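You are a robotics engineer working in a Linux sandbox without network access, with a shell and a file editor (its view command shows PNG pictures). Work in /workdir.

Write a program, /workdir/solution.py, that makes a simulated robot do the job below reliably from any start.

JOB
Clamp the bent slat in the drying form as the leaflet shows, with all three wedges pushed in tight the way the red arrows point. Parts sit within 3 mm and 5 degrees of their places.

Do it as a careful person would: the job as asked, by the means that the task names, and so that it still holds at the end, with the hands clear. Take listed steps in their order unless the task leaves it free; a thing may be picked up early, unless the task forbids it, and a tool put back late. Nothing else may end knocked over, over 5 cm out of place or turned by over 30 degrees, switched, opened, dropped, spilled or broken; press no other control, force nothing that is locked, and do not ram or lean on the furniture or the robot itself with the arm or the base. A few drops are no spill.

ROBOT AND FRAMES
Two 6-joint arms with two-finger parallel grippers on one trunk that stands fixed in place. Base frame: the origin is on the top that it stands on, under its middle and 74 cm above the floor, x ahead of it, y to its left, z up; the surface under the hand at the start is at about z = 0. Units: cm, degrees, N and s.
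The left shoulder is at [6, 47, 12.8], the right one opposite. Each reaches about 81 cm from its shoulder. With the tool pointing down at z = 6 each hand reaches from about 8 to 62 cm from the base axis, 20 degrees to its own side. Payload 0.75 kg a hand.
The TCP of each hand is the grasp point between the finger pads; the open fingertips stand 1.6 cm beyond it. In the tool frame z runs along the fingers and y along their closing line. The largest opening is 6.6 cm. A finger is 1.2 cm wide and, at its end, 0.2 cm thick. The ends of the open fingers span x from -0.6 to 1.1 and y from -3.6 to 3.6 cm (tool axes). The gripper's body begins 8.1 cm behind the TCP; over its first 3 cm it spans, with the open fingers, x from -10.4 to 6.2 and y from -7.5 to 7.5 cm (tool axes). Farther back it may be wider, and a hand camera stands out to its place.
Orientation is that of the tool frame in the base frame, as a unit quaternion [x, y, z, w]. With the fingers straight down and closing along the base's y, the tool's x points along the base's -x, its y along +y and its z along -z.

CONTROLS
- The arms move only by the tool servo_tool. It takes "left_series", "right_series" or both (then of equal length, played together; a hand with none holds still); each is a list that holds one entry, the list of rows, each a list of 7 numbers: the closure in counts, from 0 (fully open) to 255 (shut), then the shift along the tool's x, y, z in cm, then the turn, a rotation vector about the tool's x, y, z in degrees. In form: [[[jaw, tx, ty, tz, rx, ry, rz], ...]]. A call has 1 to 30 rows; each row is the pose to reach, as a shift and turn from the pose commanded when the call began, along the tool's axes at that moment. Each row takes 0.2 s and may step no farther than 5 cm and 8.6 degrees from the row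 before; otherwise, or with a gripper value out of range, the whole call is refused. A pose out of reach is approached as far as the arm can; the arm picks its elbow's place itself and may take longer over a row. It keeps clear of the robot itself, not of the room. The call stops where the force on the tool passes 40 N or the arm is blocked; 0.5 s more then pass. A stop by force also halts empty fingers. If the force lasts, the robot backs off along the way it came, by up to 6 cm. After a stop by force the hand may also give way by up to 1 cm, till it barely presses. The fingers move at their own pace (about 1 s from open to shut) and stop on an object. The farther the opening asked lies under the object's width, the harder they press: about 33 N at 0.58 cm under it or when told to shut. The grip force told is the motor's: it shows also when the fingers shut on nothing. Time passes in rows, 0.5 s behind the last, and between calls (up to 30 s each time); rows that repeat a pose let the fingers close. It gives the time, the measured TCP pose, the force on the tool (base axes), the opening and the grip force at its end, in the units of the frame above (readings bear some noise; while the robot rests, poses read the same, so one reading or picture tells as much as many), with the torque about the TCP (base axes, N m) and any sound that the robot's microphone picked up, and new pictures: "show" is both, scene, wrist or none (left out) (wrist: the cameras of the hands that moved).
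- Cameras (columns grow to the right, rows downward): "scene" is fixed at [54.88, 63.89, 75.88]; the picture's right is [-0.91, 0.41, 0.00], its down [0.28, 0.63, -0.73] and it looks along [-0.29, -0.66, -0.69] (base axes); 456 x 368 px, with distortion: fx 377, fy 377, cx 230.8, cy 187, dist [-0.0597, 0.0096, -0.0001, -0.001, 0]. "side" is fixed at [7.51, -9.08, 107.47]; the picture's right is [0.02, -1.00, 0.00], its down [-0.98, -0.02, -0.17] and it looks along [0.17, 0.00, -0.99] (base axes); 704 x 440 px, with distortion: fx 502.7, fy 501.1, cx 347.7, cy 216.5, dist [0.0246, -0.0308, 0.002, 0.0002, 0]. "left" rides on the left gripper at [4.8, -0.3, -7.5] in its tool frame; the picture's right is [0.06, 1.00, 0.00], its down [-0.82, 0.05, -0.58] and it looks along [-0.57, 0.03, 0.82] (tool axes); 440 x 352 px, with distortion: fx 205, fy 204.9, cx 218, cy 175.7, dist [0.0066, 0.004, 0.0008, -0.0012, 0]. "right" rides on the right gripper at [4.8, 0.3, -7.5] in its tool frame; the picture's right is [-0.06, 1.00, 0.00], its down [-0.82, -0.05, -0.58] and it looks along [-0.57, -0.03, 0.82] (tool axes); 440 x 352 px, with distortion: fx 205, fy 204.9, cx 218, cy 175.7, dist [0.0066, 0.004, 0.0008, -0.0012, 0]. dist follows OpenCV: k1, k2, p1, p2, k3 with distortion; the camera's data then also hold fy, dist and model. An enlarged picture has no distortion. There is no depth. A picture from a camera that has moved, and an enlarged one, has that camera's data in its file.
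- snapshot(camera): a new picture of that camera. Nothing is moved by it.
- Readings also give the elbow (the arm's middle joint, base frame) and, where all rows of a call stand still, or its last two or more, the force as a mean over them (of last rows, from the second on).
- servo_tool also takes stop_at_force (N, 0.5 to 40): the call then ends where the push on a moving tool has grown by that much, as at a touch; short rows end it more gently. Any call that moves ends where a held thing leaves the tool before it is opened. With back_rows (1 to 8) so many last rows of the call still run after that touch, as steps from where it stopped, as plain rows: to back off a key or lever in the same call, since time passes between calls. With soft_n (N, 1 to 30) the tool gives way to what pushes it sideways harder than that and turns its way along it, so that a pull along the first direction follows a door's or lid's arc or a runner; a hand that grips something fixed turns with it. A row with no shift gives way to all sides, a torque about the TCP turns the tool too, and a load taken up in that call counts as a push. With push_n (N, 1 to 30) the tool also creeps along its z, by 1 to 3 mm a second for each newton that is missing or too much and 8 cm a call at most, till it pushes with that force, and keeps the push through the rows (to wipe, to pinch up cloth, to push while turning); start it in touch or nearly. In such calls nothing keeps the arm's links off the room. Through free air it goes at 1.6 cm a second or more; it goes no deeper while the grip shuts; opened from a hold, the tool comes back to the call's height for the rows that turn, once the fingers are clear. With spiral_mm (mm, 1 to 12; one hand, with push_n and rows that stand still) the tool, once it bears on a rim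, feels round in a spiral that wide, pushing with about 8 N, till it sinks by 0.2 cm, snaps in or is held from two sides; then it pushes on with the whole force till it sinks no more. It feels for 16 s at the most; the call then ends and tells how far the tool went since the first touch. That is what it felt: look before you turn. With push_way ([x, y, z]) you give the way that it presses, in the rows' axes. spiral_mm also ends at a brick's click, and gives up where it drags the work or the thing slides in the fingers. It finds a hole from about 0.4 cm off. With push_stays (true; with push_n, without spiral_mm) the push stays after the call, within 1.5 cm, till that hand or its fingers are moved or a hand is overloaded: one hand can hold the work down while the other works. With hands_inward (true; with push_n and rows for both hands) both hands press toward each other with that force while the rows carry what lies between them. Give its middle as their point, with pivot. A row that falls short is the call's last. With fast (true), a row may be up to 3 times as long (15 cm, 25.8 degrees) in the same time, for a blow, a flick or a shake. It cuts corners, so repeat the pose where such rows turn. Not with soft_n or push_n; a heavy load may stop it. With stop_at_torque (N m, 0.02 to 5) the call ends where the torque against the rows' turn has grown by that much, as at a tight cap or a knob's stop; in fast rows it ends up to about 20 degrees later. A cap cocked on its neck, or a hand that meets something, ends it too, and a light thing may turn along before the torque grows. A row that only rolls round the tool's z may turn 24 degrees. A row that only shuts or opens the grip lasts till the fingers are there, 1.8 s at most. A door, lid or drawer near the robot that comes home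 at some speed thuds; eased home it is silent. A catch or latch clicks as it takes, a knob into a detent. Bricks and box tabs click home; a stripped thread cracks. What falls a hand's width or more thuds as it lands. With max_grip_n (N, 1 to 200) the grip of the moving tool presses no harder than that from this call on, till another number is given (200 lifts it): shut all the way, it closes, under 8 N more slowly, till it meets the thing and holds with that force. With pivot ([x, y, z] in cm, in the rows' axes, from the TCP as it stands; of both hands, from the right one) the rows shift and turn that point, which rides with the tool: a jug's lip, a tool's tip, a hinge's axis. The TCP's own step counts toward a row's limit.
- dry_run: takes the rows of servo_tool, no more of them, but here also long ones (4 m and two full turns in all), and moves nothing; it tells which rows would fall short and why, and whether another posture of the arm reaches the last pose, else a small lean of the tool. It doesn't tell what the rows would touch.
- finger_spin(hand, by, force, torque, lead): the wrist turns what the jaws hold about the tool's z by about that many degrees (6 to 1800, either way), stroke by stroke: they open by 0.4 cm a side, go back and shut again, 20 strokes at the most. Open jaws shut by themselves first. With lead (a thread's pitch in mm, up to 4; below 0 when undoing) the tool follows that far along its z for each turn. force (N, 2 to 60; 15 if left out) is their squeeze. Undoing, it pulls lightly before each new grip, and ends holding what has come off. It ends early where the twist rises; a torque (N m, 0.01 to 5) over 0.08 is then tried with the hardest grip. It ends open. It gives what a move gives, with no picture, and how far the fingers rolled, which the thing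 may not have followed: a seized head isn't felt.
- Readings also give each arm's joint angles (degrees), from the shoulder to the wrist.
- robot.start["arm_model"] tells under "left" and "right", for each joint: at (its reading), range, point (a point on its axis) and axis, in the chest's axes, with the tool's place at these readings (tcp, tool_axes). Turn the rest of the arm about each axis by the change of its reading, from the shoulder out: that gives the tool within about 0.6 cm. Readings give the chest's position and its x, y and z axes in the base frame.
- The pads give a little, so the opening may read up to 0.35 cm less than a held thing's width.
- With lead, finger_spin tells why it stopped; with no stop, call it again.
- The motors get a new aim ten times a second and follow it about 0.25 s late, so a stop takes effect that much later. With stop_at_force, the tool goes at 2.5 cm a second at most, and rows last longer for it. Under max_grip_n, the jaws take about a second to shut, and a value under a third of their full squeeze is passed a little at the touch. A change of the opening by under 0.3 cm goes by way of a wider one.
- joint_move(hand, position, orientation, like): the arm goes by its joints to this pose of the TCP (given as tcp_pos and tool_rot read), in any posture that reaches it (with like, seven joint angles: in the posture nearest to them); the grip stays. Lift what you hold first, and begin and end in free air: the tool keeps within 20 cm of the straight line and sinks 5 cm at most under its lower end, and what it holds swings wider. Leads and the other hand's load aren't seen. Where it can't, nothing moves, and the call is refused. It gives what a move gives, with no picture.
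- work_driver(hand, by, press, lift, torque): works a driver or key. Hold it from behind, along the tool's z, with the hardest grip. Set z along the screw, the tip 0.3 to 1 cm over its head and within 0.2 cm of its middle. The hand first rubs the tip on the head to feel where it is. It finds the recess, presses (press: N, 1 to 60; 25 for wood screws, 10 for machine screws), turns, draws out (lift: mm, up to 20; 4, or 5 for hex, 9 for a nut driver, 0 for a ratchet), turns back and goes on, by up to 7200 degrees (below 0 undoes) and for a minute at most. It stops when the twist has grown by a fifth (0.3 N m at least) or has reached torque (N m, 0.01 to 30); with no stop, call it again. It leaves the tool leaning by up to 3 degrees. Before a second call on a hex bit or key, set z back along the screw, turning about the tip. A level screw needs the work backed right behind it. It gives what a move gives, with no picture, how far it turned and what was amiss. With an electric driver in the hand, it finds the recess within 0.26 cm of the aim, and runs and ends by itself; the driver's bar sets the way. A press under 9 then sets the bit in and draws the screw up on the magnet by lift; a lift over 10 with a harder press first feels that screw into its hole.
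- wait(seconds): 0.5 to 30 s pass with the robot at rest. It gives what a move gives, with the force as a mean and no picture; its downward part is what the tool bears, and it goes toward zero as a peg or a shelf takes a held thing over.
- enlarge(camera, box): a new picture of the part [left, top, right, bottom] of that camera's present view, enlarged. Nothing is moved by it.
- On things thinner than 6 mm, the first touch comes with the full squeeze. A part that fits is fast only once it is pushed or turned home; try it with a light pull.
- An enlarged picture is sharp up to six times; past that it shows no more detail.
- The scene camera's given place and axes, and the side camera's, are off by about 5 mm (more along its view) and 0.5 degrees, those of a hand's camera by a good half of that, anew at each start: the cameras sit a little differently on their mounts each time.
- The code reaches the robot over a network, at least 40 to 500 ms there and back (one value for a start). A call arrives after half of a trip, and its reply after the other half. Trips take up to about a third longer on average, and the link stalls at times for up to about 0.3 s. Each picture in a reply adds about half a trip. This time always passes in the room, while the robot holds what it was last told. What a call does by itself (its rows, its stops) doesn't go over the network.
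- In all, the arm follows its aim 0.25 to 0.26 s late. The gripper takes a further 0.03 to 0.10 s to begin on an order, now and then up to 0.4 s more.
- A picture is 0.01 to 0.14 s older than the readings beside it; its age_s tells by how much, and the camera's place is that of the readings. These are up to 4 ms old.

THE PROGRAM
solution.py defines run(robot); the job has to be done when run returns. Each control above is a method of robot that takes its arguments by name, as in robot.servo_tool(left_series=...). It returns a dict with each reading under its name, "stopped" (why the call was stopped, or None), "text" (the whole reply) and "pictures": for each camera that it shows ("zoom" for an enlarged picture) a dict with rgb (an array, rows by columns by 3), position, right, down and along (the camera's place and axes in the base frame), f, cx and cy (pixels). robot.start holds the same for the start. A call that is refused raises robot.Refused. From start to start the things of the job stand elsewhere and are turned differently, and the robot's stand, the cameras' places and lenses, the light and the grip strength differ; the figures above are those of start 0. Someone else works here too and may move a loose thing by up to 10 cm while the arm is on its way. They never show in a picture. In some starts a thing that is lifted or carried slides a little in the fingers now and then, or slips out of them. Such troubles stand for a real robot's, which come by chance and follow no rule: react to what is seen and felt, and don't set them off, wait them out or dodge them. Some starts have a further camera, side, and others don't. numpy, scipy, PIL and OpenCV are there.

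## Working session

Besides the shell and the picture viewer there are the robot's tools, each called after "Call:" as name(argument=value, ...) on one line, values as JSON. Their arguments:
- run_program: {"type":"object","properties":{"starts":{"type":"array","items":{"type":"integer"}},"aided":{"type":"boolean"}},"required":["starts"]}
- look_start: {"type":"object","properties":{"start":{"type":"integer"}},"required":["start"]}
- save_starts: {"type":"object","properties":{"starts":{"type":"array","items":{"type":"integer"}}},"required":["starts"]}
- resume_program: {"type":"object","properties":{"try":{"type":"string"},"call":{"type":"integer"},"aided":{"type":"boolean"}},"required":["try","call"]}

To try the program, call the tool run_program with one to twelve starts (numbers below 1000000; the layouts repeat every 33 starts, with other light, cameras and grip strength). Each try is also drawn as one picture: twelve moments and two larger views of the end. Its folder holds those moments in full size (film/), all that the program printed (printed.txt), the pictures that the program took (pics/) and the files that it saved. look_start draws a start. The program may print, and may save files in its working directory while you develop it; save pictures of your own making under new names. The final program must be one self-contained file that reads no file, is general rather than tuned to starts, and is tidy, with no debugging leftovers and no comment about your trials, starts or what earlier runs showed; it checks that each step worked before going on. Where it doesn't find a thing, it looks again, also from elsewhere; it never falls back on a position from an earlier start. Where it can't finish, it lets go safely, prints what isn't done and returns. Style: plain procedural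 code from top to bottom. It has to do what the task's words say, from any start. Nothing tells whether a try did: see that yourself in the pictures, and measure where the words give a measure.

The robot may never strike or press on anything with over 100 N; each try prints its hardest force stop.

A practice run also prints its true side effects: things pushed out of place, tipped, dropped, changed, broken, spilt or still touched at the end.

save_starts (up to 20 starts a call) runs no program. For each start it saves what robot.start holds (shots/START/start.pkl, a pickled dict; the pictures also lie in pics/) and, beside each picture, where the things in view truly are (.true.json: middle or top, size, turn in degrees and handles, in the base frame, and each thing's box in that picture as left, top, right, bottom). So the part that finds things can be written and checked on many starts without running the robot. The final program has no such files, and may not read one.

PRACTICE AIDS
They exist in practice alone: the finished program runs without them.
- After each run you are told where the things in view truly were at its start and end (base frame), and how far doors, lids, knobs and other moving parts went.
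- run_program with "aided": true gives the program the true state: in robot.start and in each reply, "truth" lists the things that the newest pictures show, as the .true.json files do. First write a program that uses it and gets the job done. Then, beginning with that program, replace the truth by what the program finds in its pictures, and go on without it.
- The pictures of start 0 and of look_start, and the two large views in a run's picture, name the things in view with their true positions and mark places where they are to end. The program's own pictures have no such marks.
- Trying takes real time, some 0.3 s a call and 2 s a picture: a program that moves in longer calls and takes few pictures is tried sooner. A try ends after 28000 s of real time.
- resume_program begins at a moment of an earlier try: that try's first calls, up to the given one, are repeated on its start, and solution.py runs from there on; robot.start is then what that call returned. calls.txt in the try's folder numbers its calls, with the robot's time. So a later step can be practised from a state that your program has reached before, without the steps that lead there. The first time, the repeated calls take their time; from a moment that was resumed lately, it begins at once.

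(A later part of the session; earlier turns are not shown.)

Call:
run_program(starts=[127,132,358,330,126,391], aided=true)

```text
start 127: the program ran to its end; ended at 800 s after 623 calls; force stops 0; side effects: none; picture: runs/063_start127/film.png
truly, at the start (base frame, cm): bent slat middle [31.2, 21.7, 2.6], turned -174.0 degrees; curved clamping block middle [47.7, 32.1, 1.5], turned 179.0 degrees; bench dog middle [24.1, -17.8, 3.8], turned 33.0 degrees; wedge middle [30.1, -34.4, 2.1], turned 87.0 degrees; bench dog middle [49.7, -24.2, 3.8], turned 70.0 degrees; wedge middle [46.6, -11.7, 2.1], turned -117.0 degrees; bench dog middle [47.0, 5.1, 3.8], turned -41.0 degrees; wedge middle [46.6, -32.9, 2.1], turned 175.0 degrees; dog stand middle [35.0, -25.0, 1.3], turned -90.0 degrees; leaflet middle [61.6, 2.3, 13.3], turned -90.0 degrees
truly, at the end (base frame, cm): bent slat middle [36.5, -1.6, 5.4], turned -90.0 degrees; curved clamping block middle [35.0, -1.7, 4.3], turned -90.0 degrees; bench dog middle [29.3, -1.3, 4.6], turned -62.0 degrees; wedge middle [31.4, -1.3, 4.9], turned -95.0 degrees; bench dog middle [31.0, -12.4, 4.6], turned 15.0 degrees; wedge middle [33.0, -11.8, 4.9], turned -77.0 degrees; bench dog middle [31.1, 10.0, 4.6], turned -7.0 degrees; wedge middle [33.1, 9.3, 4.9], turned -114.0 degrees; dog stand middle [35.0, -25.0, 1.3], turned -90.0 degrees; wide splat middle [31.2, 64.7, 1.0], turned -1.0 degrees; narrow slat middle [22.5, 64.7, 1.0], turned 2.0 degrees; narrow slat middle [39.7, 64.7, 1.0], turned -3.0 degrees; peg stand middle [47.0, 66.5, 0.9], turned -90.0 degrees
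the slat is clamped

start 132: the program ran to its end; ended at 889 s after 619 calls; force stops 0; side effects: none; picture: runs/063_start132/film.png
truly, at the start (base frame, cm): bent slat middle [18.2, 4.5, 2.6], turned 92.0 degrees; curved clamping block middle [41.2, 29.2, 1.5], turned 21.0 degrees; bench dog middle [45.4, -16.2, 3.8], turned 171.0 degrees; wedge middle [18.1, -33.1, 2.1], turned -138.0 degrees; bench dog middle [28.2, -32.7, 3.8], turned 45.0 degrees; wedge middle [42.7, -34.1, 2.1], turned 153.0 degrees; bench dog middle [47.3, -11.7, 3.8], turned 113.0 degrees; wedge middle [47.4, 3.3, 2.1], turned -85.0 degrees; leaflet middle [61.4, -4.6, 13.3], turned -88.0 degrees; dog stand middle [35.0, -25.0, 1.3], turned -90.0 degrees
truly, at the end (base frame, cm): bent slat middle [36.5, -1.6, 5.4], turned -90.0 degrees; curved clamping block middle [35.0, -1.4, 4.3], turned -90.0 degrees; bench dog middle [29.3, -1.2, 4.6], turned -111.0 degrees; wedge middle [31.4, -1.4, 4.9], turned -95.0 degrees; bench dog middle [31.1, 9.9, 4.6], turned 21.0 degrees; wedge middle [33.1, 9.2, 4.9], turned -114.0 degrees; bench dog middle [31.0, -12.5, 4.6], turned 79.0 degrees; wedge middle [33.0, -11.9, 4.9], turned -78.0 degrees; dog stand middle [35.0, -25.0, 1.3], turned -90.0 degrees; wide splat middle [31.2, 64.7, 1.0], turned -1.0 degrees; narrow slat middle [22.5, 64.7, 1.0], turned 2.0 degrees; narrow slat middle [39.7, 64.7, 1.0], turned -3.0 degrees; peg stand middle [47.0, 66.5, 0.9], turned -90.0 degrees
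the slat is clamped

start 358: the program ran to its end; ended at 738 s after 393 calls; force stops 0; side effects: none; picture: runs/063_start358/film.png
truly, at the start (base frame, cm): bent slat middle [31.2, 21.7, 2.6], turned -174.0 degrees; curved clamping block middle [47.7, 32.1, 1.5], turned 179.0 degrees; bench dog middle [24.1, -17.8, 3.8], turned 33.0 degrees; wedge middle [30.1, -34.4, 2.1], turned 87.0 degrees; bench dog middle [49.7, -24.2, 3.8], turned 70.0 degrees; wedge middle [46.6, -11.7, 2.1], turned -117.0 degrees; bench dog middle [47.0, 5.1, 3.8], turned -41.0 degrees; wedge middle [46.6, -32.9, 2.1], turned 175.0 degrees; dog stand middle [35.0, -25.0, 1.3], turned -90.0 degrees; leaflet middle [61.6, 2.3, 13.3], turned -90.0 degrees
truly, at the end (base frame, cm): bent slat middle [36.5, -1.5, 5.4], turned -90.0 degrees; curved clamping block middle [47.7, 32.1, 1.5], turned 179.0 degrees; bench dog middle [24.1, -17.8, 3.8], turned 33.0 degrees; wedge middle [30.1, -34.4, 2.1], turned 87.0 degrees; bench dog middle [49.7, -24.2, 3.8], turned 70.0 degrees; wedge middle [46.6, -11.7, 2.1], turned -117.0 degrees; bench dog middle [47.0, 5.1, 3.8], turned -41.0 degrees; wedge middle [46.6, -32.9, 2.1], turned 175.0 degrees; dog stand middle [35.0, -25.0, 1.3], turned -90.0 degrees; narrow slat middle [39.7, 64.7, 1.0], turned -3.0 degrees
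trouble: no block is found
trouble: no block is found
trouble: no block is found
trouble: no block is found
not done: block, dog 1, dog 2, dog 3, wedge 1, wedge 2, wedge 3

start 330: the program ran to its end; ended at 1041 s after 648 calls; force stops 0; side effects: none; picture: runs/063_start330/film.png
truly, at the start (base frame, cm): bent slat middle [18.2, 4.5, 2.6], turned 92.0 degrees; curved clamping block middle [41.2, 29.2, 1.5], turned 21.0 degrees; bench dog middle [45.4, -16.2, 3.8], turned 171.0 degrees; wedge middle [18.1, -33.1, 2.1], turned -138.0 degrees; bench dog middle [28.2, -32.7, 3.8], turned 45.0 degrees; wedge middle [42.7, -34.1, 2.1], turned 153.0 degrees; bench dog middle [47.3, -11.7, 3.8], turned 113.0 degrees; wedge middle [47.4, 3.3, 2.1], turned -85.0 degrees; dog stand middle [35.0, -25.0, 1.3], turned -90.0 degrees; leaflet middle [61.4, -4.6, 13.3], turned -88.0 degrees
truly, at the end (base frame, cm): bent slat middle [36.5, -1.4, 5.4], turned -90.0 degrees; curved clamping block middle [35.0, -1.7, 4.3], turned -90.0 degrees; bench dog middle [31.1, 9.9, 4.6], turned -114.0 degrees; wedge middle [31.4, -1.3, 4.9], turned -95.0 degrees; bench dog middle [29.3, -1.3, 4.6], turned -35.0 degrees; wedge middle [33.1, 9.2, 4.9], turned -113.0 degrees; bench dog middle [31.0, -12.4, 4.6], turned 76.0 degrees; wedge middle [33.0, -11.9, 4.9], turned -77.0 degrees; dog stand middle [35.0, -25.0, 1.3], turned -90.0 degrees; wide splat middle [31.2, 64.7, 1.0], turned -1.0 degrees; narrow slat middle [22.5, 64.7, 1.0], turned 2.0 degrees; narrow slat middle [39.7, 64.7, 1.0], turned -3.0 degrees; peg stand middle [47.0, 66.5, 0.9], turned -90.0 degrees
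the slat is clamped

start 126: the program ran to its end; ended at 1116 s after 731 calls; force stops 0; side effects: none; picture: runs/063_start126/film.png
truly, at the start (base frame, cm): bent slat middle [19.4, 23.4, 2.6], turned 172.0 degrees; curved clamping block middle [34.8, 36.5, 1.5], turned 19.0 degrees; bench dog middle [4.6, -26.4, 1.2], turned -101.0 degrees; wedge middle [51.7, -31.4, 2.1], turned 174.0 degrees; bench dog middle [37.2, -28.3, 3.8], turned 2.0 degrees; wedge middle [-0.9, -30.0, 2.1], turned 35.0 degrees; bench dog middle [34.2, -23.1, 3.8], turned -159.0 degrees; wedge middle [6.8, -17.6, 2.1], turned 82.0 degrees; leaflet middle [50.2, -3.6, 13.3], turned -90.0 degrees; dog stand middle [18.4, -27.7, 1.3], turned -101.0 degrees
truly, at the end (base frame, cm): bent slat middle [26.5, -1.4, 5.4], turned -90.0 degrees; curved clamping block middle [25.0, -1.3, 4.3], turned -90.0 degrees; bench dog middle [20.9, -12.4, 4.6], turned 102.0 degrees; wedge middle [21.4, -1.3, 4.9], turned -96.0 degrees; bench dog middle [19.3, -1.2, 4.6], turned -85.0 degrees; wedge middle [23.1, 9.2, 4.9], turned -114.0 degrees; bench dog middle [21.1, 9.9, 4.6], turned 123.0 degrees; wedge middle [23.0, -11.8, 4.9], turned -78.0 degrees; dog stand middle [18.4, -27.7, 1.3], turned -101.0 degrees; narrow slat middle [29.7, 64.7, 1.0], turned -3.0 degrees; wide splat middle [21.2, 64.7, 1.0], turned -1.0 degrees; peg stand middle [37.0, 66.5, 0.9], turned -90.0 degrees
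trouble: the slat isn't seen at its place
trouble: the wedge isn't in the fingers as it should be
the slat is clamped

start 391: the program ran to its end; ended at 971 s after 618 calls; force stops 0; side effects: none; picture: runs/063_start391/film.png
truly, at the start (base frame, cm): bent slat middle [31.2, 21.7, 2.6], turned -174.0 degrees; curved clamping block middle [47.7, 32.1, 1.5], turned 179.0 degrees; bench dog middle [24.1, -17.8, 3.8], turned 33.0 degrees; wedge middle [30.1, -34.4, 2.1], turned 87.0 degrees; bench dog middle [49.7, -24.2, 3.8], turned 70.0 degrees; wedge middle [46.6, -11.7, 2.1], turned -117.0 degrees; bench dog middle [47.0, 5.1, 3.8], turned -41.0 degrees; wedge middle [46.6, -32.9, 2.1], turned 175.0 degrees; dog stand middle [35.0, -25.0, 1.3], turned -90.0 degrees; leaflet middle [61.6, 2.3, 13.3], turned -90.0 degrees
truly, at the end (base frame, cm): bent slat middle [36.5, -1.5, 5.4], turned -90.0 degrees; curved clamping block middle [35.0, -1.7, 4.3], turned -90.0 degrees; bench dog middle [29.3, -1.3, 4.6], turned -40.0 degrees; wedge middle [33.1, 9.2, 4.9], turned -113.0 degrees; bench dog middle [31.0, -12.5, 4.6], turned 27.0 degrees; wedge middle [33.0, -11.9, 4.9], turned -77.0 degrees; bench dog middle [31.1, 10.0, 4.6], turned 12.0 degrees; wedge middle [31.4, -1.3, 4.9], turned -95.0 degrees; dog stand middle [35.0, -25.0, 1.3], turned -90.0 degrees; wide splat middle [31.2, 64.7, 1.0], turned -1.0 degrees; narrow slat middle [22.5, 64.7, 1.0], turned 2.0 degrees; narrow slat middle [39.7, 64.7, 1.0], turned -3.0 degrees; round peg middle [47.0, 64.0, 2.3], turned -90.0 degrees; peg stand middle [47.0, 66.5, 0.9], turned -90.0 degrees; round peg middle [47.0, 69.0, 2.3], turned -90.0 degrees
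the slat is clamped
```

```bash
cd /workdir; grep -n "search\|PRINT\|STEP" runs/063_start358/out.txt | cut -c1-230 | head -60; cat src/40_finding.py
```

```text
1:  72.5   search stand [2, 6, 7, 8] ['[ 34.67 -25.07   1.27] yaw 179.9 tilt 0.1 t0.41'] cpu 0.7
2:  72.5   search slat [2, 6, 7, 8] ['[31.   23.07  2.73] yaw -84.3 tilt 0.4 t0.52'] cpu 0.7
3:  72.5   search block [2, 6, 7, 8] [] cpu 3.0
4:  72.5   search wedge [2, 6, 7, 8] ['[ 29.69 -34.38   2.18] yaw -93.4 tilt 0.3 t0.77', '[ 46.28 -33.03   2.  ] yaw -4.9 tilt 0.2 t0.60', '[ 46.35 -11.86   1.95] yaw 62.0 tilt 0.2 t0.55'] cpu 1.1
5:  72.5   search dog [2, 6, 7, 8] ['[ 23.94 -17.87   3.71] yaw 107.9 tilt 0.4 t0.60', '[ 49.45 -24.4    3.66] yaw 157.5 tilt 0.5 t0.52', '[46.97  4.77  3.75] yaw -166.7 tilt 0.4 t0.39'] cpu 4.5
6: 117.1   search block [2, 6, 7, 8] [] cpu 4.1
7: 149.1   search block [2, 6, 7, 8] [] cpu 4.2
8: 149.1 STEP slat None
32: 236.0 STEP block None
33: 236.0 PRINT trouble: no block is found
34: 278.2   search block [39, 40, 41, 42] ['[-12.59   2.45   1.42] yaw -161.1 tilt 0.2 t0.18'] cpu 3.8
35: 295.4   search block [50, 51] [] cpu 0.1
36: 332.9   search block [39, 40, 41, 42] ['[-12.59   2.45   1.42] yaw -161.1 tilt 0.2 t0.18'] cpu 3.7
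37: 355.3   search block [58, 59] ['[-29.6   -3.54   5.02] yaw -55.0 tilt 26.3 t0.30'] cpu 6.0
38: 392.0   search block [39, 40, 41, 42] [] cpu 4.3
39: 392.0 STEP slat None
43: 398.9 STEP block None
44: 398.9 PRINT trouble: no block is found
45: 441.2   search block [67, 68, 69, 70] ['[-11.94   4.12   1.33] yaw -165.3 tilt 0.1 t0.16'] cpu 4.1
46: 462.0   search block [78, 79] [] cpu 0.1
47: 500.9   search block [67, 68, 69, 70] ['[-11.94   4.12   1.33] yaw -165.3 tilt 0.1 t0.16'] cpu 4.0
48: 524.8   search block [86, 87] ['[-32.63   7.5    3.2 ] yaw -83.4 tilt 36.1 t0.24'] cpu 2.8
49: 558.0   search block [67, 68, 69, 70] ['[-11.66  -0.09   1.3 ] yaw -166.3 tilt 0.1 t0.17'] cpu 4.4
50: 577.5   search block [94, 95] [] cpu 0.2
51: 577.5 STEP slat None
55: 584.5 STEP block None
56: 584.5 PRINT trouble: no block is found
57: 626.8   search block [97, 98, 99, 100] [] cpu 3.7
58: 665.2   search block [97, 98, 99, 100] [] cpu 3.5
59: 696.9   search block [97, 98, 99, 100] ['[-10.84  -4.94   1.39] yaw -177.7 tilt 0.1 t0.17'] cpu 4.6
60: 720.8   search block [120, 121] ['[-25.93  -2.42   2.15] yaw -165.5 tilt 84.0 t0.22'] cpu 2.7
61: 720.8 STEP slat None
65: 733.2 STEP block None
66: 733.2 PRINT trouble: no block is found
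67: 737.8 PRINT not done: block, dog 1, dog 2, dog 3, wedge 1, wedge 2, wedge 3


# ---------------------------------------------------------------- finding the parts
# Each material's looks against the table: share, then mean and spread of brightness, saturation and redness.

COLOURS = {
    "table": [(0.88, 0.01, 0, 0, 0.12, 0.04, 0.02), (0.07, -0.25, -0.25, -0.01, 0.7, 0.13, 0.03),
              (0.05, -0.5, 0.05, 0, 0.4, 0.07, 0.03)],
    "form": [(0.6, 0.28, -0.09, -0.06, 0.19, 0.04, 0.02), (0.25, 0.51, -0.1, -0.11, 0.24, 0.09, 0.03),
             (0.15, -0.52, 0.19, -0.06, 0.5, 0.19, 0.13)],
    "wedge": [(0.37, -0.3, 0.57, 0.23, 0.35, 0.13, 0.045), (0.35, 0.23, 0.33, 0.21, 0.15, 0.09, 0.035),
              (0.13, 0.3, 0.05, 0.1, 0.3, 0.14, 0.04), (0.15, -1.35, 0.82, 0.22, 0.45, 0.17, 0.06)],
    "overexposed wedge": [(0.6, 0.2, 0.1, 0.04, 0.18, 0.17, 0.05)],
    "dog": [(0.5, -0.58, 0.49, 0.05, 0.25, 0.1, 0.035), (0.25, -0.25, 0.2, 0.08, 0.25, 0.13, 0.035),
            (0.25, -1.17, 0.55, 0.04, 0.38, 0.14, 0.05)],
    "slat": [(0.38, -0.85, 0.93, -0.28, 0.26, 0.1, 0.05), (0.38, 0.24, 0.3, -0.22, 0.15, 0.17, 0.06),
             (0.24, -0.47, 0.67, -0.2, 0.28, 0.12, 0.07)],
    "block": [(0.52, 0.49, -0.23, -0.07, 0.14, 0.1, 0.05), (0.18, -0.64, 0.36, -0.14, 0.2, 0.09, 0.03),
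              (0.17, -0.28, 0.15, -0.11, 0.18, 0.08, 0.025), (0.13, 0.15, -0.07, -0.07, 0.17, 0.07, 0.03)],
    "stand": [(0.6, 0.55, 0.06, -0.15, 0.16, 0.09, 0.04), (0.34, -0.07, 0.2, -0.15, 0.25, 0.09, 0.05),
              (0.06, -0.84, 0.61, -0.25, 0.25, 0.15, 0.1)],
}
BANDS = ("slat", "block")
NEEDED = {"stand": 1, "slat": 1, "block": 1, "wedge": 3, "dog": 3}
# Parts are sought no farther than this to either side of the form; what lies beyond belongs to other work.
SEARCH_HALF_WIDTH = 58

# The ways in which a part can rest: its axes, how usual that is, and by how many degrees its tilt is open.
RESTS = {
    "stand": [(np.eye(3), 1, 0.3)],
    "slat": [(np.eye(3), 1, 0.3), (rot_y(90), 0.8, 0.6), (rot_y(-90), 0.8, 0.6)],
    "block": [(np.eye(3), 1, 0.3), (rot_y(90), 0.8, 0.6), (rot_y(-90), 0.8, 0.6)],
    "wedge": [(np.eye(3), 1, 0.3), (rot_y(WEDGE_ANGLE) @ rot_x(90), 0.85, 1), (rot_y(-90), 0.8, 1)],
    "dog": [(np.eye(3), 1, 0.3), (rot_y(90), 1, 1.5), (rot_y(180), 0.85, 0.3), (rot_y(35), 0.88, 8),
            (rot_y(62), 0.88, 8), (rot_y(118), 0.8, 8)],
}
# A part that has fallen against something may lean any way.
LEANINGS = {kind: [(rot_x(pitch) @ rot_y(roll), 1, 4) for pitch in (-9, 9) for roll in (-90, -55, -20, 20, 55, 90)]
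            for kind in BANDS}
LEANINGS["wedge"] = [(rot_y(pitch) @ rot_x(roll), 1, 8) for pitch in (-40, 0, 40) for roll in (-60, -25, 25, 60)]
ANCHORS = {
    "stand": [[x, 0, 0] for x in (-6, -3, 0, 3, 6)],
    "slat": np.c_[arc(30.6, 30.6, 24, 12), np.zeros(13)],
    "block": np.c_[arc(32.2, 32.2, 24, 12), np.zeros(13)],
    "wedge": [[x, 0, 0] for x in (-2, -0.7, 0.7, 2)],
    "dog": [[0, 0, z] for z in (-2.4, -0.8, 0.8, 2.4)],
}


def pixel_rays(view, step):
    """The camera's place, and rays of unit depth through the middles of squares of pixels."""
    rows, columns = (np.arange(size // step) * step + (step - 1) / 2 for size in view["mask"].shape)
    flat = (np.dstack(np.meshgrid(columns, rows)) - view["centre"]) / view["focal"]
    camera = camera_pose(view)
    return camera[:3, 3], np.dstack([flat, np.ones(flat.shape[:2])]) @ camera[:3, :3].T


def depth_map(view, things, step):
    """Depth of the given things for each square of pixels; zero where the fingers hide the scene."""
    eye, rays = pixel_rays(view, step)
    depth = np.min([first_hit(thing, eye, rays.reshape(-1, 3)) for thing in things], axis=0).reshape(rays.shape[:2])
    hidden = view["mask"][step // 2::step, step // 2::step][:len(depth), :depth.shape[1]] > 0
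    return np.where(hidden, 0, np.minimum(depth, 500))


def fixtures():
    return [thing for thing in obstacles() if thing["kind"] in ("form", "leaflet")]


def against_table(view):
    """Features less those of the table nearby, which takes out the light's colour and its fall-off."""
    eye, rays = pixel_rays(view, 8)
    spots = eye - rays * eye[2] / np.minimum(rays[..., 2:], -1e-3)
    table = (depth_map(view, fixtures(), 8) == 500) & (abs(spots[..., :2] - [28, 0]) < [32, 58]).all(2)
    coarse = view["features"][4::8, 4::8][:len(rays), :rays.shape[1]]
    samples = WORLD["table_colours"][view["hand"]]
    if table.mean() > 0.15 or not samples:
        samples.append(np.median(coarse[table], axis=0))
    usual = np.median(samples, axis=0)
    weight = np.float32(table * np.exp(-norm((coarse - usual) / [1.0, 0.09, 0.09], axis=2) ** 2))[..., None]
    sums = cv2.GaussianBlur(np.dstack([coarse * weight, weight]), (0, 0), view["focal"][0] / 50)
    local = np.float32((sums[..., :3] + 0.003 * usual) / (sums[..., 3:] + 0.003))
    return view["features"] - cv2.resize(local, view["mask"].shape[::-1])


def likeness(view):
    """For each kind of part, how much each pixel looks like it (from -1 to 1), and the fixtures' depth."""
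    if "likeness" not in view:
        light, red, yellow = np.moveaxis(against_table(view), 2, 0)
        colour = (light, red + yellow, red - yellow)
        density = {name: sum(share / np.prod(numbers[3:]) * np.exp(-0.5 * sum(
            ((channel - mean) / spread) ** 2 for channel, mean, spread in zip(colour, numbers[:3], numbers[3:])))
            for share, *numbers in swatches).astype(np.float32) for name, swatches in COLOURS.items()}
        density["wedge"] += view["glare"] * density["overexposed wedge"]
        depths = [np.float32(depth_map(view, things, 3)) for things in (fixtures()[:1], fixtures())]
        form, view["depth"] = (cv2.resize(depth, light.shape[::-1], interpolation=cv2.INTER_NEAREST)
                               for depth in depths)
        behind = np.where(form < 500, density["form"], density["table"]) + np.where(view["depth"] < form, 60, 0.5)
        parts = sum(density[kind] for kind in NEEDED)
        rivals = {kind: behind + 0.15 * (parts - density[kind]) for kind in NEEDED}
        view["likeness"] = {kind: np.float32((density[kind] - rivals[kind]) / (density[kind] + rivals[kind] + 2))
                            for kind in NEEDED}
        view["likeness"]["block"][(form < 500) & (view["likeness"]["block"] < 0)] *= 0.1
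    return view["likeness"]


def evidence(views, kind, known, around, radius):
    """Per view: the camera, and a picture of likeness and free depth from which the known parts are taken out."""
    layers = []
    for view in views:
        to_camera = inv(camera_pose(view))
        spot = apply(to_camera, around)
        slant = (np.array(view["mask"].shape[::-1]) / 2 + 10) / view["focal"]
        if (abs(spot[:2]) - slant * spot[2] < radius * np.hypot(1, slant)).all():
            layer = np.dstack([likeness(view)[kind], view["depth"]])
            for thing in known:
                blank_out(layer, view, to_camera, thing)
            layers.append((view, to_camera, layer))
    return layers


def blank_out(layer, view, to_camera, thing):
    for outline, bottom, top in SHAPES[thing["kind"]]["solids"]:
        pieces = [outline[[k, k + 1, -k - 2, -k - 1]] for k in range(len(outline) // 2 - 1)]
        for piece in pieces if thing["kind"] in BANDS else [outline]:
            points = apply(to_camera @ thing["pose"], [[*corner, z] for corner in piece for z in (bottom, top)])
            if points[:, 2].min() > 1:
                hull = cv2.convexHull(np.int32(np.round(project(view, points))))
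                cv2.fillConvexPoly(layer, hull, (-0.3, 500))
                cv2.polylines(layer, [hull], True, (-0.3, 500), 3)


def rate_poses(layers, kind, poses, thinning=1):
    """For each pose, the likeness summed over the part's outline in all views, and the area seen."""
    skin = SHAPES[kind]["skin"][::thinning].astype(np.float32)
    merit, area = np.zeros(len(poses)), np.zeros(len(poses))
    for view, to_camera, layer in layers:
        placed = np.float32(to_camera @ poses)
        axes = placed[:, :3, :3].transpose(0, 2, 1)
        points = skin[:, :3] @ axes + placed[:, None, :3, 3]
        facing = np.maximum(-np.einsum("nmk,nmk->nm", skin[:, 3:6] @ axes, points), 0) / norm(points, axis=2)
        found = sample(layer, project(view, points))
        weight = facing * skin[:, 6] * thinning * (found[..., 1] > points[..., 2] - 0.5) * (points[..., 2] > 2)
        merit, area = merit + (weight * found[..., 0]).sum(1), area + weight.sum(1)
    return merit, area


def support_height(points):
    x, y, _ = np.moveaxis(apply(inv(form_pose()), points), -1, 0)
    former = (np.hypot(x - ARC_CENTRE, y) < 29.7) & (abs(y) < 13.3) & (x < 8)
    return WORLD["calibration"][2] + np.where(former, 6.0, np.where((abs(x) < 8.6) & (abs(y) < 17.6), BOARD_TOP, 0))


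def set_down(kind, poses):
    """The poses, lowered or raised till the part rests on the table or the form."""
    edges = SHAPES[kind]["edges"]
    points = edges[::len(edges) // 120 + 1, :3] @ poses[:, :3, :3].transpose(0, 2, 1) + poses[:, None, :3, 3]
    poses = poses.copy()
    poses[:, 2, 3] += (support_height(points) - points[..., 2]).max(1)
    return poses


def likely_spots(layers, around, radius, count):
    """Places over which the views agree best that there is something of the right colour."""
    bounds = np.array([[-10, 70], form_pose()[1, 3] + SEARCH_HALF_WIDTH * np.array([-1, 1])])
    xs, ys = (np.arange(max(middle - radius, low), min(middle + radius, high), 0.6)
              for middle, (low, high) in zip(np.clip(around[:2], *bounds.T), bounds))
    grid = np.dstack([*np.meshgrid(xs, ys), np.zeros((len(ys), len(xs)))])
    grid[..., 2] = support_height(grid)
    merit = []
    for height in (1.2, 2.6, 4.4):
        total, seen = 0, 0.7
        for view, to_camera, layer in layers:
            points = apply(to_camera, grid + [0, 0, height])
            found = sample(layer, project(view, points))
            visible = (found[..., 1] > points[..., 2]) & (points[..., 2] > 2)
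            total, seen = total + visible * found[..., 0], seen + visible
        merit.append(total / seen)
    merit = np.tensordot([1, 0.5, 0.3], np.maximum(np.minimum.accumulate(merit) + 0.3, 0), 1)
    merit = cv2.GaussianBlur(merit, (0, 0), 1.2) - 1.3 * cv2.GaussianBlur(merit, (0, 0), 6)
    spots = []
    while len(spots) < count and merit.max() > 0.05:
        spots.append(grid.reshape(-1, 3)[merit.argmax()])
        merit[norm(grid - spots[-1], axis=2) < 3.5] = 0
    return spots


def along_arc(angle, radius=31.4):
    """Slides a slat or block along its own curve."""
    return shift(radius, 0, 0) @ pose(rot_z(angle)) @ shift(-radius, 0, 0)


def best_rest(layers, kind, spot, rests):
    """The resting pose near a spot that explains the views best."""
    random, results = np.random.default_rng(0), []
    for axes, usual, loose in rests:
        turns = [rot_z(yaw) @ axes for yaw in range(0, 360, 12 if kind in BANDS else 20)]
        poses = set_down(kind, np.array([pose(turn, spot - turn @ anchor) for turn in turns
                                         for anchor in ANCHORS[kind]]))
        merit, _ = rate_poses(layers, kind, poses, 3)
        if results and merit.max() < 0.25 * max(result[0] for result in results):
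            continue
        poses, leaning = poses[np.argsort(-merit)[:8]], loose > 3
        spread = [0.5, 0.5, 0, 0, 0, 3] if kind in BANDS else [1, 1, 0, 0, 0, 15]
        spread += leaning * np.array([0, 0, 0.5, 1.8 * loose, 1.8 * loose, 0])
        for size in np.repeat((0.9, 0.6, 0.35, 0.2), 3 if leaning else 1):
            tried = [pose(rot_vec(step[3:]) @ parent[:3, :3], parent[:3, 3] + step[:3])
                     for step, parent in zip(random.normal(size=(56, 6)) * size * spread, itertools.cycle(poses))]
            if kind in BANDS:
                tried = [placed @ along_arc(6 * size * random.normal()) for placed in tried]
            tried = np.r_[poses, tried]
            poses = set_down(kind, tried)
            if leaning:
                poses[:, 2, 3] = np.maximum(poses[:, 2, 3], tried[:, 2, 3])
            merit, area = rate_poses(layers, kind, poses)
            order = np.argsort(-merit)[:5]
            poses = poses[order]
        results.append((merit[order[0]] * usual, area[order[0]], poses[0], loose))
    merit, area, found, loose = max(results, key=lambda result: result[0])
    return {"kind": kind, "pose": found, "loose": loose, "merit": merit, "area": area}


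def measure(views, thing, spread, reach):
    """A thing's pose fitted to its edges, and the share of them found; spread is by the base's axes."""
    start = thing["pose"]

    def moved(numbers):
        return pose(rot_vec(numbers[3:]) @ start[:3, :3], start[:3, 3] + numbers[:3])

    cameras = {id(view): inv(camera_pose(view)) for view in views}
    others = [other for other in obstacles([thing]) if other["kind"] != thing["kind"] or
              norm(other["pose"][:3, 3] - start[:3, 3]) > 2]
    numbers, _, share, found = fit_edges(views, thing["kind"], SHAPES[thing["kind"]]["edges"],
                                         lambda trial, view: cameras[id(view)] @ moved(trial), np.zeros(6),
                                         np.diag(np.square(spread)), reach, others)
    return moved(numbers), share * min(1, found / 20)


def views_showing(views, spot, count):
    """The views that show a spot from nearest, those that have it out of the picture or behind a finger last."""
    def rank(view):
        seen = apply(inv(camera_pose(view)), [spot])
        return norm(seen) + 15 * (sample(255 - view["mask"], project(view, seen))[0] < 255)

    return sorted(views, key=rank)[:count]


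def examine(views, kind, spot, known, rests):
    """The part of a kind that best fits the views at a spot, either way round, with a trust from 0 to 1."""
    size = np.ptp(SHAPES[kind]["edges"][:, :3], axis=0).max()
    layers = evidence(views, kind, known, spot, size)
    thing = best_rest(layers, kind, spot, rests)
    clarity = thing["merit"] / (thing["area"] + 0.4 * size ** 1.5)
    if clarity < 0.1:
        return {**thing, "trust": 0}
    nearest = views_showing([view for view, _, _ in layers], spot, 5)
    starts = [thing["pose"]]
    if kind == "wedge" or kind in ("dog", "slat") and abs(thing["pose"][2, 2]) < 0.2:
        starts.append(pose(rot_z(180) @ thing["pose"][:3, :3], thing["pose"][:3, 3]))
    if kind in BANDS:
        starts += [thing["pose"] @ along_arc(angle) for angle in (-1.6, 1.6)]
    if kind == "dog" and abs(thing["pose"][2, 2]) > 0.99:
        starts.append(thing["pose"] @ pose(rot_y(180)))
    spread = [0.4, 0.4, 0.4 if thing["loose"] > 3 else 0.1, thing["loose"], thing["loose"], 5]
    fits = [measure(nearest, {"kind": kind, "pose": start}, spread, 0.5) for start in starts]
    merits, _ = rate_poses(layers, kind, np.array([fit[0] for fit in fits]))
    scores = [share + merit / thing["merit"] + 0.04 * found[2, 2] for (found, share), merit in zip(fits, merits)]
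    found, share = fits[np.argmax(scores)]
    return {"kind": kind, "pose": found, "loose": thing["loose"], "trust": clarity ** 0.5 * share}


def edge_strength(views, grid):
    """For twelve directions, how clearly the views show an edge that runs that way at each point of a level grid."""
    total, seen = 0, 0.5
    for view in views:
        pixels = project(view, apply(inv(camera_pose(view)), grid))
        clear = sample(cv2.erode(255 - view["mask"], np.ones((7, 7), np.uint8), borderValue=0), pixels) == 255
        down, along = np.gradient(sample(view["features"], pixels) * np.float32([1, 2, 2]), axis=(0, 1))
        steps = np.array([norm(down * np.cos(angle) - along * np.sin(angle), axis=2)
                          for angle in np.radians(range(0, 180, 15))])
        total, seen = total + clear * np.clip((steps - 2 * np.roll(steps, 6, 0)) / 0.04, 0, 1), seen + clear
    return np.float32([cv2.GaussianBlur(layer, (0, 0), 0.8) for layer in total / seen])


def block_on_board(views, known):
    """The block standing on the board, whose colour it shares: found by the outline of its top alone."""
    views = views_showing(views, form_pose()[:3, 3], 5)
    cell, xs, ys = 0.2, np.arange(-130, 130), np.arange(-175, 175)
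    heights, others = np.full((len(ys), len(xs)), BOARD_TOP + BLOCK_HEIGHT), fixtures() + known
    grid = apply(form_pose(), np.dstack([*np.meshgrid(xs * cell, ys * cell), heights]))
    taken = np.min([distance_to(thing, grid.reshape(-1, 3) - [0, 0, 1.5], 0.1) for thing in others], axis=0) < -0.25
    strength = edge_strength(views, grid) - taken.reshape(grid.shape[:2])
    outline = prism_edges(band_outline(BLOCK_RADII, 1), None, 0, 0.8)
    guesses = []
    for yaw in range(0, 360, 2):
        corners = np.int32(np.round(outline[:, :3] @ rot_z(yaw).T / cell))[:, :2] + 80
        ways = np.int32(np.round((bearing(outline[:, 3:5].T) + yaw) / 15)) % 12
        merit = sum(strength[way, y:y + len(ys) - 160, x:x + len(xs) - 160] for way, (x, y) in zip(ways, corners))
        row, column = np.unravel_index(merit.argmax(), merit.shape)
        middle = grid[row + 80, column + 80] - [0, 0, BLOCK_HEIGHT / 2]
        guesses.append((merit.max(), pose(rot_z(yaw + WORLD["calibration"][3]), middle)))
    fits = [measure(views, {"kind": "block", "pose": placed}, [0.4, 0.4, 0.1, 0.4, 0.4, 2], 0.5)
            for _, placed in sorted(guesses, key=lambda guess: -guess[0])[:8]]
    fits = [(found, share * all(distance_to(thing, apply(found, ANCHORS["block"])).min() > 0.3 for thing in others))
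            for found, share in fits]
    found, share = max(fits, key=lambda fit: fit[1])
    return {"kind": "block", "pose": found, "loose": 0.4, "trust": 2.5 * (share - 0.6)}


def at_station(views, kind, station):
    """A dog or wedge at its station, where its neighbours hide much of its colour: found by its edges alone."""
    seat = form_pose() @ place_of(kind, station)
    views = views_showing(views, seat[:3, 3], 3)
    fits = [measure(views, {"kind": kind, "pose": seat @ shift(-short, 0, 0)}, [0.3, 0.3, 0.1, 0.5, 0.5, 2], 0.45)
            for short in ((0, 0.8, 1.6) if kind == "wedge" else (0,))]
    found, share = max(fits, key=lambda fit: fit[1])
    return {"kind": kind, "pose": found, "loose": 0.6, "trust": 2.5 * (share - 0.6)}


def search(views, kind, count, around=(30, -5, 0), radius=75, known=(), leaning=False):
    """Up to count parts of a kind that the views show within a radius, the surest first."""
    known, found = [thing for thing in known if thing["kind"] in NEEDED], []
    if kind == "block" and distance_to(fixtures()[0], np.array([around]), radius)[0] < radius:
        found = [thing for thing in [block_on_board(views, known)] if thing["trust"] > 0.3]
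    for station in range(3) if kind in ("dog", "wedge") else ():
        seat = form_pose() @ place_of(kind, station)
        if not occupant(kind, station, known) and norm(seat[:2, 3] - around[:2]) < radius:
            found += [thing for thing in [at_station(views, kind, station)] if thing["trust"] > 0.15]
    layers = evidence(views, kind, known, around, radius)
    for spot in likely_spots(layers, around, radius, 2 * count + 4) if layers else ():
        if all(distance_to(thing, spot[None] + [0, 0, 1.2])[0] > 1.5 for thing in found if thing["trust"] > 0.4):
            others = known + [other for other in found if other["trust"] > 0.4]
            thing = examine(views, kind, spot, others, RESTS[kind])
            if leaning and kind in LEANINGS and 0 < thing["trust"] < 0.62:
                leant = max((examine(views, kind, spot, others, [rest]) for rest in LEANINGS[kind]),
                            key=lambda fit: fit["trust"])
                thing = leant if leant["trust"] > 1.15 * thing["trust"] else thing
            twins = [other for other in found if norm(other["pose"][:3, 3] - thing["pose"][:3, 3]) < 2.2]
            ours = abs(thing["pose"] - form_pose())[1, 3] < SEARCH_HALF_WIDTH
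            if ours and thing["trust"] > max([0.15] + [twin["trust"] for twin in twins]):
                found = [other for other in found if not any(other is twin for twin in twins)] + [thing]
        if sum(thing["trust"] > 0.55 for thing in found) >= count:
            break
    return sorted(found, key=lambda thing: -thing["trust"])[:count]


def find_leaflet(views):
    """The leaflet's easel behind the form: where the sheet's pale rim stands out most."""
    skin = SHAPES["leaflet"]["skin"]
    inner, outer = skin[skin[:, 6] > 0, :3], skin[skin[:, 6] < 0, :3]
    pale = [np.dstack([cv2.GaussianBlur(view["features"] @ np.float32([1, -1, -1]), (0, 0), 1.5),
                       np.float32(view["mask"] == 0)]) for view in views]
    best = np.array([17, 0, 0])
    for spans, steps in (((12, 20, 15), (1.0, 1.3, 3)), ((1, 2, 3), (0.25, 0.4, 0.75))):
        offsets = [np.arange(-span, span + 0.01, step) for span, step in zip(spans, steps)]
        tried = best + np.array(list(itertools.product(*offsets)))
        poses = np.array([form_pose() @ pose(rot_z(yaw) @ rot_x(90), (x, y, 0)) for x, y, yaw in tried])
        merit = np.zeros(len(poses))
        for view, image in zip(views, pale):
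            placed = np.float32(inv(camera_pose(view)) @ poses)
            axes, origins = placed[:, :3, :3].transpose(0, 2, 1), placed[:, None, :3, 3]
            a, b = (sample(image, project(view, np.float32(rim) @ axes + origins)) for rim in (inner, outer))
            merit += (np.clip(a[..., 0] - b[..., 0], -0.3, 0.6) * (a[..., 1] * b[..., 1] > 0.99)).sum(1)
        best = tried[merit.argmax()]
    return {"kind": "leaflet", "pose": poses[merit.argmax()]}
```

View /workdir/runs/063_start358/film.png

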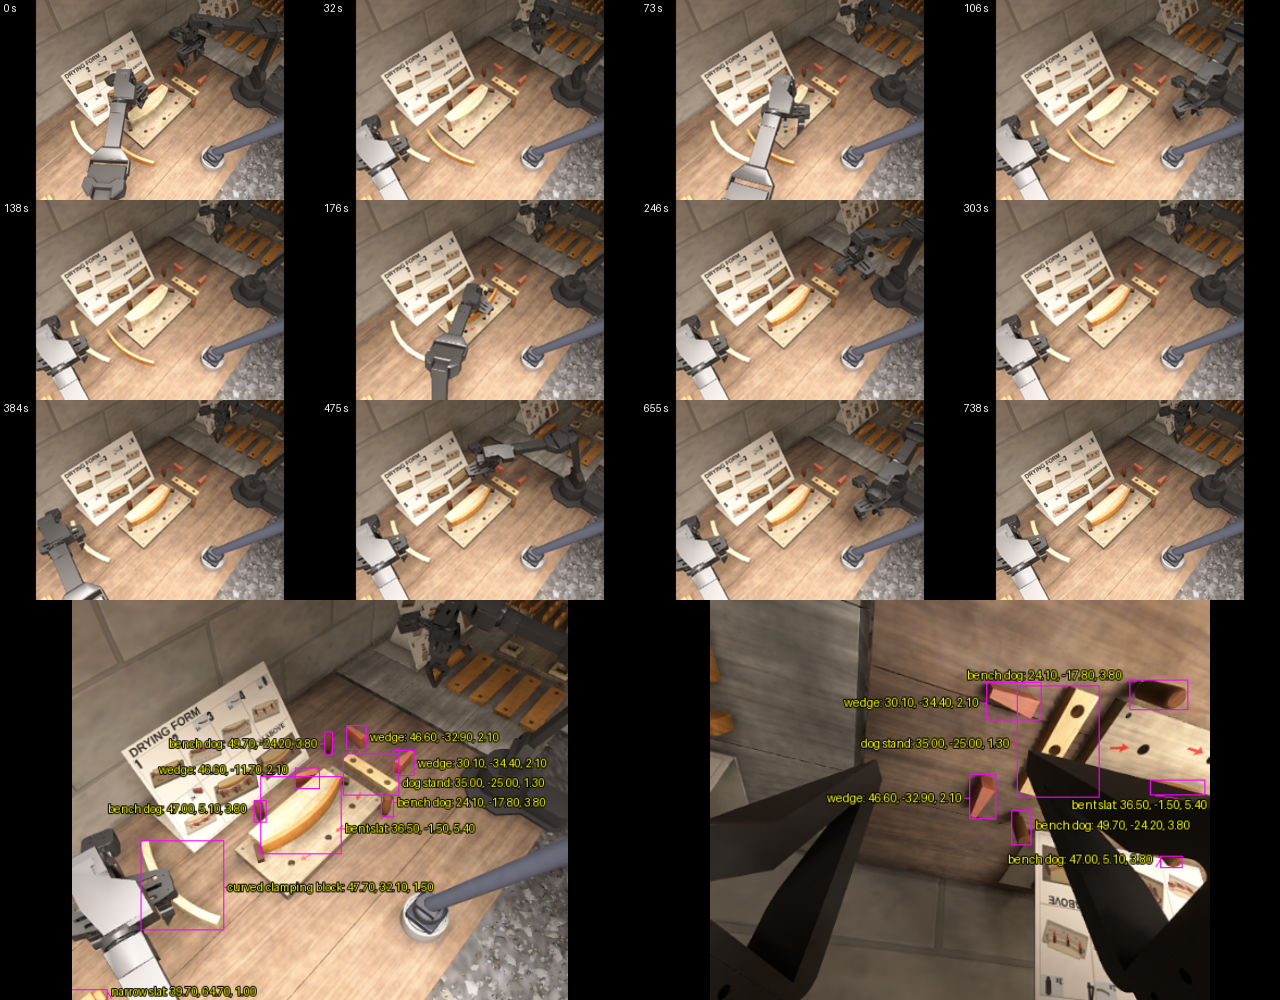

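```bash
cd /workdir/dev && cat off.py det3.py; cat ../src/30_views.py | head -120
```

```text
import sys, pickle, json, importlib
sys.path.insert(0,'/workdir/dev')
import numpy as np, cv2
import sol as S
from sol import *
from mont import mont
np.set_printoptions(precision=2, suppress=True, linewidth=200)
def load(run, name='end'):
    d=pickle.load(open(f'/workdir/runs/{run}/{name}.pkl','rb'))
    WORLD.clear(); WORLD.update(d['W'])
    vs=[]
    for k,(hand,pic,rep) in enumerate(d['views']):
        v=make_view(hand,pic,rep); v['id']=k; v['pic']=pic; v['reply']=rep
        f=np.array([pic['f'],pic.get('fy',pic['f'])]); M=np.array([[f[0],0,pic['cx']],[0,f[1],pic['cy']],[0,0,1]])
        v['rgb']=cv2.undistort(pic['rgb'],M,np.array(pic.get('dist',np.zeros(5)),float))
        vs.append(v)
    return d,vs
def bgr(v,sc=1):
    im=v['rgb'][...,::-1].copy()
    if sc!=1: im=cv2.resize(im,None,fx=sc,fy=sc,interpolation=cv2.INTER_CUBIC if sc>1 else cv2.INTER_AREA)
    cv2.putText(im,str(v['id']),(3,14),0,0.5,(0,255,255),1)
    return im
def draw(im,v,thing,sc=1,col=(0,255,0),others=()):
    placed=inv(camera_pose(v))@thing['pose']
    if 'edges' in SHAPES[thing['kind']]:
        e=visible_edges(v,placed,SHAPES[thing['kind']]['edges'],thing['kind'],others)
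    else: e=SHAPES[thing['kind']]['skin']
    if not len(e): return
    p=apply(placed,e[:,:3]); p=p[p[:,2]>1]
    for u in project(v,p):
        if abs(u).max()<5000: cv2.circle(im,tuple(np.int32((u+0.5)*sc*16-8)),10,col,-1,cv2.LINE_AA,4)
KIND={'bent slat':'slat','curved clamping block':'block','bench dog':'dog','wedge':'wedge','dog stand':'stand','leaflet':'leaflet'}
def truth_things(T):
    out=[]
    for t in T:
        k=KIND.get(t['name']); c=np.array(t['centre'],float); y=t['yaw']
        if not k: continue
        if k=='slat': P=pose(rot_z(y+90),c)@shift(-1.64,0,0)
        if k=='block': P=pose(rot_z(y+90),c)@shift(-1.7,0,0)
        if k=='wedge': P=pose(rot_z(y+180),c)
        if k=='stand': P=pose(rot_z(y+90),c)
        if k=='dog': P=pose(rot_z(y-90)@rot_y(t.get('tilt',0)),c)
        if k=='leaflet': P=pose(rot_z(y+90)@rot_x(90),[c[0],c[1],0])@shift(-9.65,0,0)
        out.append({'kind':k,'pose':P,'t':t})
    return out
import sys,time; sys.path.insert(0,'dev')
from off import *
F=pickle.load(open('dev/fitted.pkl','rb'))
for s in map(int,sys.argv[1:]):
    d,vs=load(f'008_start{s}'); T=F[s]; WORLD['things']=[]; WORLD['table_colours']={'left':[],'right':[]}
    vs=[v for v in vs if v['id'] not in (1,2,12,13)]
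    WORLD['things'].append(find_leaflet([v for v in vs if v['hand']=='right']))
    line='== %d'%s
    for kind,n in NEEDED.items():
        r=search(vs,kind,n,known=WORLD['things'])
        e=[min(norm(x['pose'][:3,3]-t['pose'][:3,3]) for x in T if x['kind']==kind) for t in r]
        line+='  %s %d/%d emax %.1f tmin %.2f'%(kind,len(r),n,max(e,default=-1),min([t['trust'] for t in r],default=-1))
        WORLD['things']+=r
    print(line,flush=True)
for spot in ((45,66,1.5),(-20,0,1.5),(80,-90,1.5)):
    try: print(spot,[t['pose'][:3,3] for t in search(vs,'stand',1,np.array(spot),5,[],True)])
    except Exception as e: print(spot,repr(e))


# ---------------------------------------------------------------- pictures
# A view holds a picture's features (log brightness, red over green, green over blue) and where it was taken.
# Its drift is how far the arm, by its readings, takes the form to be from where the calibration has it.

def project(view, points):
    """Pixels of points given in the camera's frame."""
    return points[..., :2] / np.maximum(points[..., 2:], 0.3) * view["focal"] + view["centre"]


def sample(image, pixels, border=cv2.BORDER_CONSTANT):
    grid = pixels.astype(np.float32).reshape(-1, pixels.shape[-2], 2)
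    parts = [cv2.remap(image, grid[k:k + 30000], None, cv2.INTER_LINEAR, borderMode=border)
             for k in range(0, len(grid), 30000)]
    return np.concatenate(parts).reshape(pixels.shape[:-1] + image.shape[2:])


def camera_pose(view, calibration=None):
    calibration = WORLD["calibration"] if calibration is None else calibration
    camera = view["camera"] @ twist(calibration[MOUNT[view["hand"]]])
    return inv(view["drift"]) @ correction(view["hand"], view["joints"], calibration) @ camera


def tool_in_camera(view, calibration):
    return inv(view["camera"] @ twist(calibration[MOUNT[view["hand"]]])) @ view["tool"]


def finger_mask(view):
    """Where the hand's own fingers hide the scene."""
    mask = np.zeros(view["features"].shape[:2], np.uint8)
    half, seen_from = view["opening"] / 2, tool_in_camera(view, WORLD["calibration"])
    tip = [[x, half + y, FINGERTIP[2]] for x in (-0.12, 0.86) for y in (0, 0.15)]
    knee = [[-1.9, half + 0.45, -3.4], [-2.8, half + 2.3, -3.4], [1.9, half + 0.45, -3.4], [1.9, half + 2.3, -3.4]]
    root = [[x, half + y, z] for x, z in ((-2.8, -7.5), (2.3, -3.2), (2.3, -5.6)) for y in (0.45, 2.6)]
    for side, corners in itertools.product((1, -1), (tip + knee, knee + root)):
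        pixels = project(view, apply(seen_from, np.array(corners) * [1, side, 1]))
        cv2.fillConvexPoly(mask, cv2.convexHull(np.int32(pixels)), 255)
    size = 2 * int(view["focal"][0] * 0.012 + 2) + 1
    return cv2.dilate(mask, np.ones((size, size), np.uint8))


def make_view(hand, picture, reply):
    rgb, focal = picture["rgb"], np.array([picture["f"], picture.get("fy", picture["f"])])
    matrix = np.array([[focal[0], 0, picture["cx"]], [0, focal[1], picture["cy"]], [0, 0, 1]])
    maps = cv2.initUndistortRectifyMap(matrix, np.array(picture.get("dist", np.zeros(5)), float), None, matrix,
                                       rgb.shape[1::-1], cv2.CV_32FC1)
    rgb = cv2.remap(rgb.astype(np.float32), *maps, cv2.INTER_LINEAR, borderMode=cv2.BORDER_REPLICATE)
    log = np.log(cv2.GaussianBlur(rgb, (0, 0), 0.7) + 6)
    axes = Rotation.from_matrix(np.c_[picture["right"], picture["down"], picture["along"]]).as_matrix()
    view = {"hand": hand, "focal": focal, "centre": matrix[:2, 2], "camera": pose(axes, picture["position"]),
            "tool": read_pose(hand, reply), "joints": inverse(hand, read_pose(hand, reply)),
            "opening": reply[hand + "_grip_width"], "drift": np.eye(4), "glare": rgb[..., 0] > 246,
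            "features": np.dstack([log.mean(2), log[..., 0] - log[..., 1], log[..., 1] - log[..., 2]])}
    view["mask"] = finger_mask(view)
    return view


def look(hand):
    return make_view(hand, WORLD["robot"].snapshot(camera=hand)["pictures"][hand], WORLD["reply"])


def look_closely(view, points):
    """An enlarged view around points of the base frame, or None where they are out of the picture."""
    size = np.array(view["mask"].shape[::-1])
    pixels = np.clip(project(view, apply(inv(camera_pose(view)), points)), 0, size - 1)
    half = size / 2 * np.clip((np.ptp(pixels, axis=0) / size).max() * 1.5, 0.2, 1)
    if np.ptp(pixels, axis=0).min() < 2 or half[0] > 0.42 * size[0]:
        return None
    middle = np.clip((pixels.min(0) + pixels.max(0)) / 2, half, size - half)
    box = [int(value) for value in np.r_[middle - half, middle + half]]
    picture = WORLD["robot"].enlarge(camera=view["hand"], box=box)["pictures"]["zoom"]
    return {**make_view(view["hand"], picture, WORLD["reply"]), "drift": view["drift"]}


# ---------------------------------------------------------------- fitting a shape's edges

def visible_edges(view, placed, edges, kind, others):
    """Those edges of a shape at a pose in the camera's frame that the view should show."""
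    eye = inv(placed)[:3, 3]
    towards = unit(eye - edges[:, :3])
    first, second = (towards * edges[:, 6:9]).sum(1), (towards * edges[:, 9:]).sum(1)
    sharp = (edges[:, 6:9] * edges[:, 9:]).sum(1) < 0.7
    edges = edges[np.where(sharp, np.maximum(first, second) > 0.1, first * second < 0)]
    points = apply(placed, edges[:, :3])
    pixels = project(view, points)
    keep = (points[:, 2] > 2) & ((pixels > 4) & (pixels < np.array(view["mask"].shape[::-1]) - 5)).all(1)
    if kind and keep.any():
        keep &= sample(view["mask"], pixels) == 0
        scene = [{"kind": other["kind"], "pose": inv(camera_pose(view)) @ other["pose"]} for other in others]
        for thing in [{"kind": kind, "pose": placed}] + scene:
            keep &= first_hit(thing, np.zeros(3), points) > 1 - 0.3 / norm(points, axis=1)
    return edges[keep]


def match_edges(view, placed, edges, reach):
    """Seeks across each edge, up to reach pixels, for the nearest strong step in the picture."""
    points = apply(placed, edges[:, :3])
    pixels = project(view, points)
    along = unit(project(view, apply(placed, edges[:, :3] + 0.05 * edges[:, 3:6])) - pixels)
    across = along[:, ::-1] * [1, -1]
    offsets = np.arange(-reach - 2.5, reach + 2.6, 0.5)
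    line = pixels[:, None] + across[:, None] * offsets[:, None]
    profile = sum(sample(view["features"], line + along[:, None] * k, cv2.BORDER_REPLICATE) for k in (-1.5, 0, 1.5)) / 3
    step = norm(gaussian_filter1d(profile, 1.6, axis=1, order=1) * [2, 4, 4], axis=2)[:, 4:-4]
    offsets = offsets[4:-4]
    peak = (step[:, 1:-1] >= step[:, :-2]) & (step[:, 1:-1] > step[:, 2:])
    merit = peak * np.minimum(step[:, 1:-1], 0.12) * np.exp(-(offsets[1:-1] / reach) ** 2)
    rows, best = np.arange(len(edges)), merit.argmax(1)
    before, at, after = step[rows, best], step[rows, best + 1], step[rows, best + 2]
    found = offsets[best + 1] + 0.25 * np.clip((before - after) / np.minimum(before - 2 * at + after, -1e-9), -1, 1)
    return {"points": edges[:, :3], "across": across, "at": (pixels * across).sum(1) + found,
            "trust": np.clip(at * peak[rows, best] / 0.06, 0, 1),
            "noise": np.hypot(0.45, 0.035 * view["focal"][0] / points[:, 2])}


def fit_edges(views, kind, edges, place, prior, covariance, reach, others=(), guess=None):
    """Fits numbers to the edges in the views; place(numbers, view) is the shape's pose in that camera's frame.

    The search narrows from reach (cm). Gives the numbers, their covariance, the share of the visible edges that
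```

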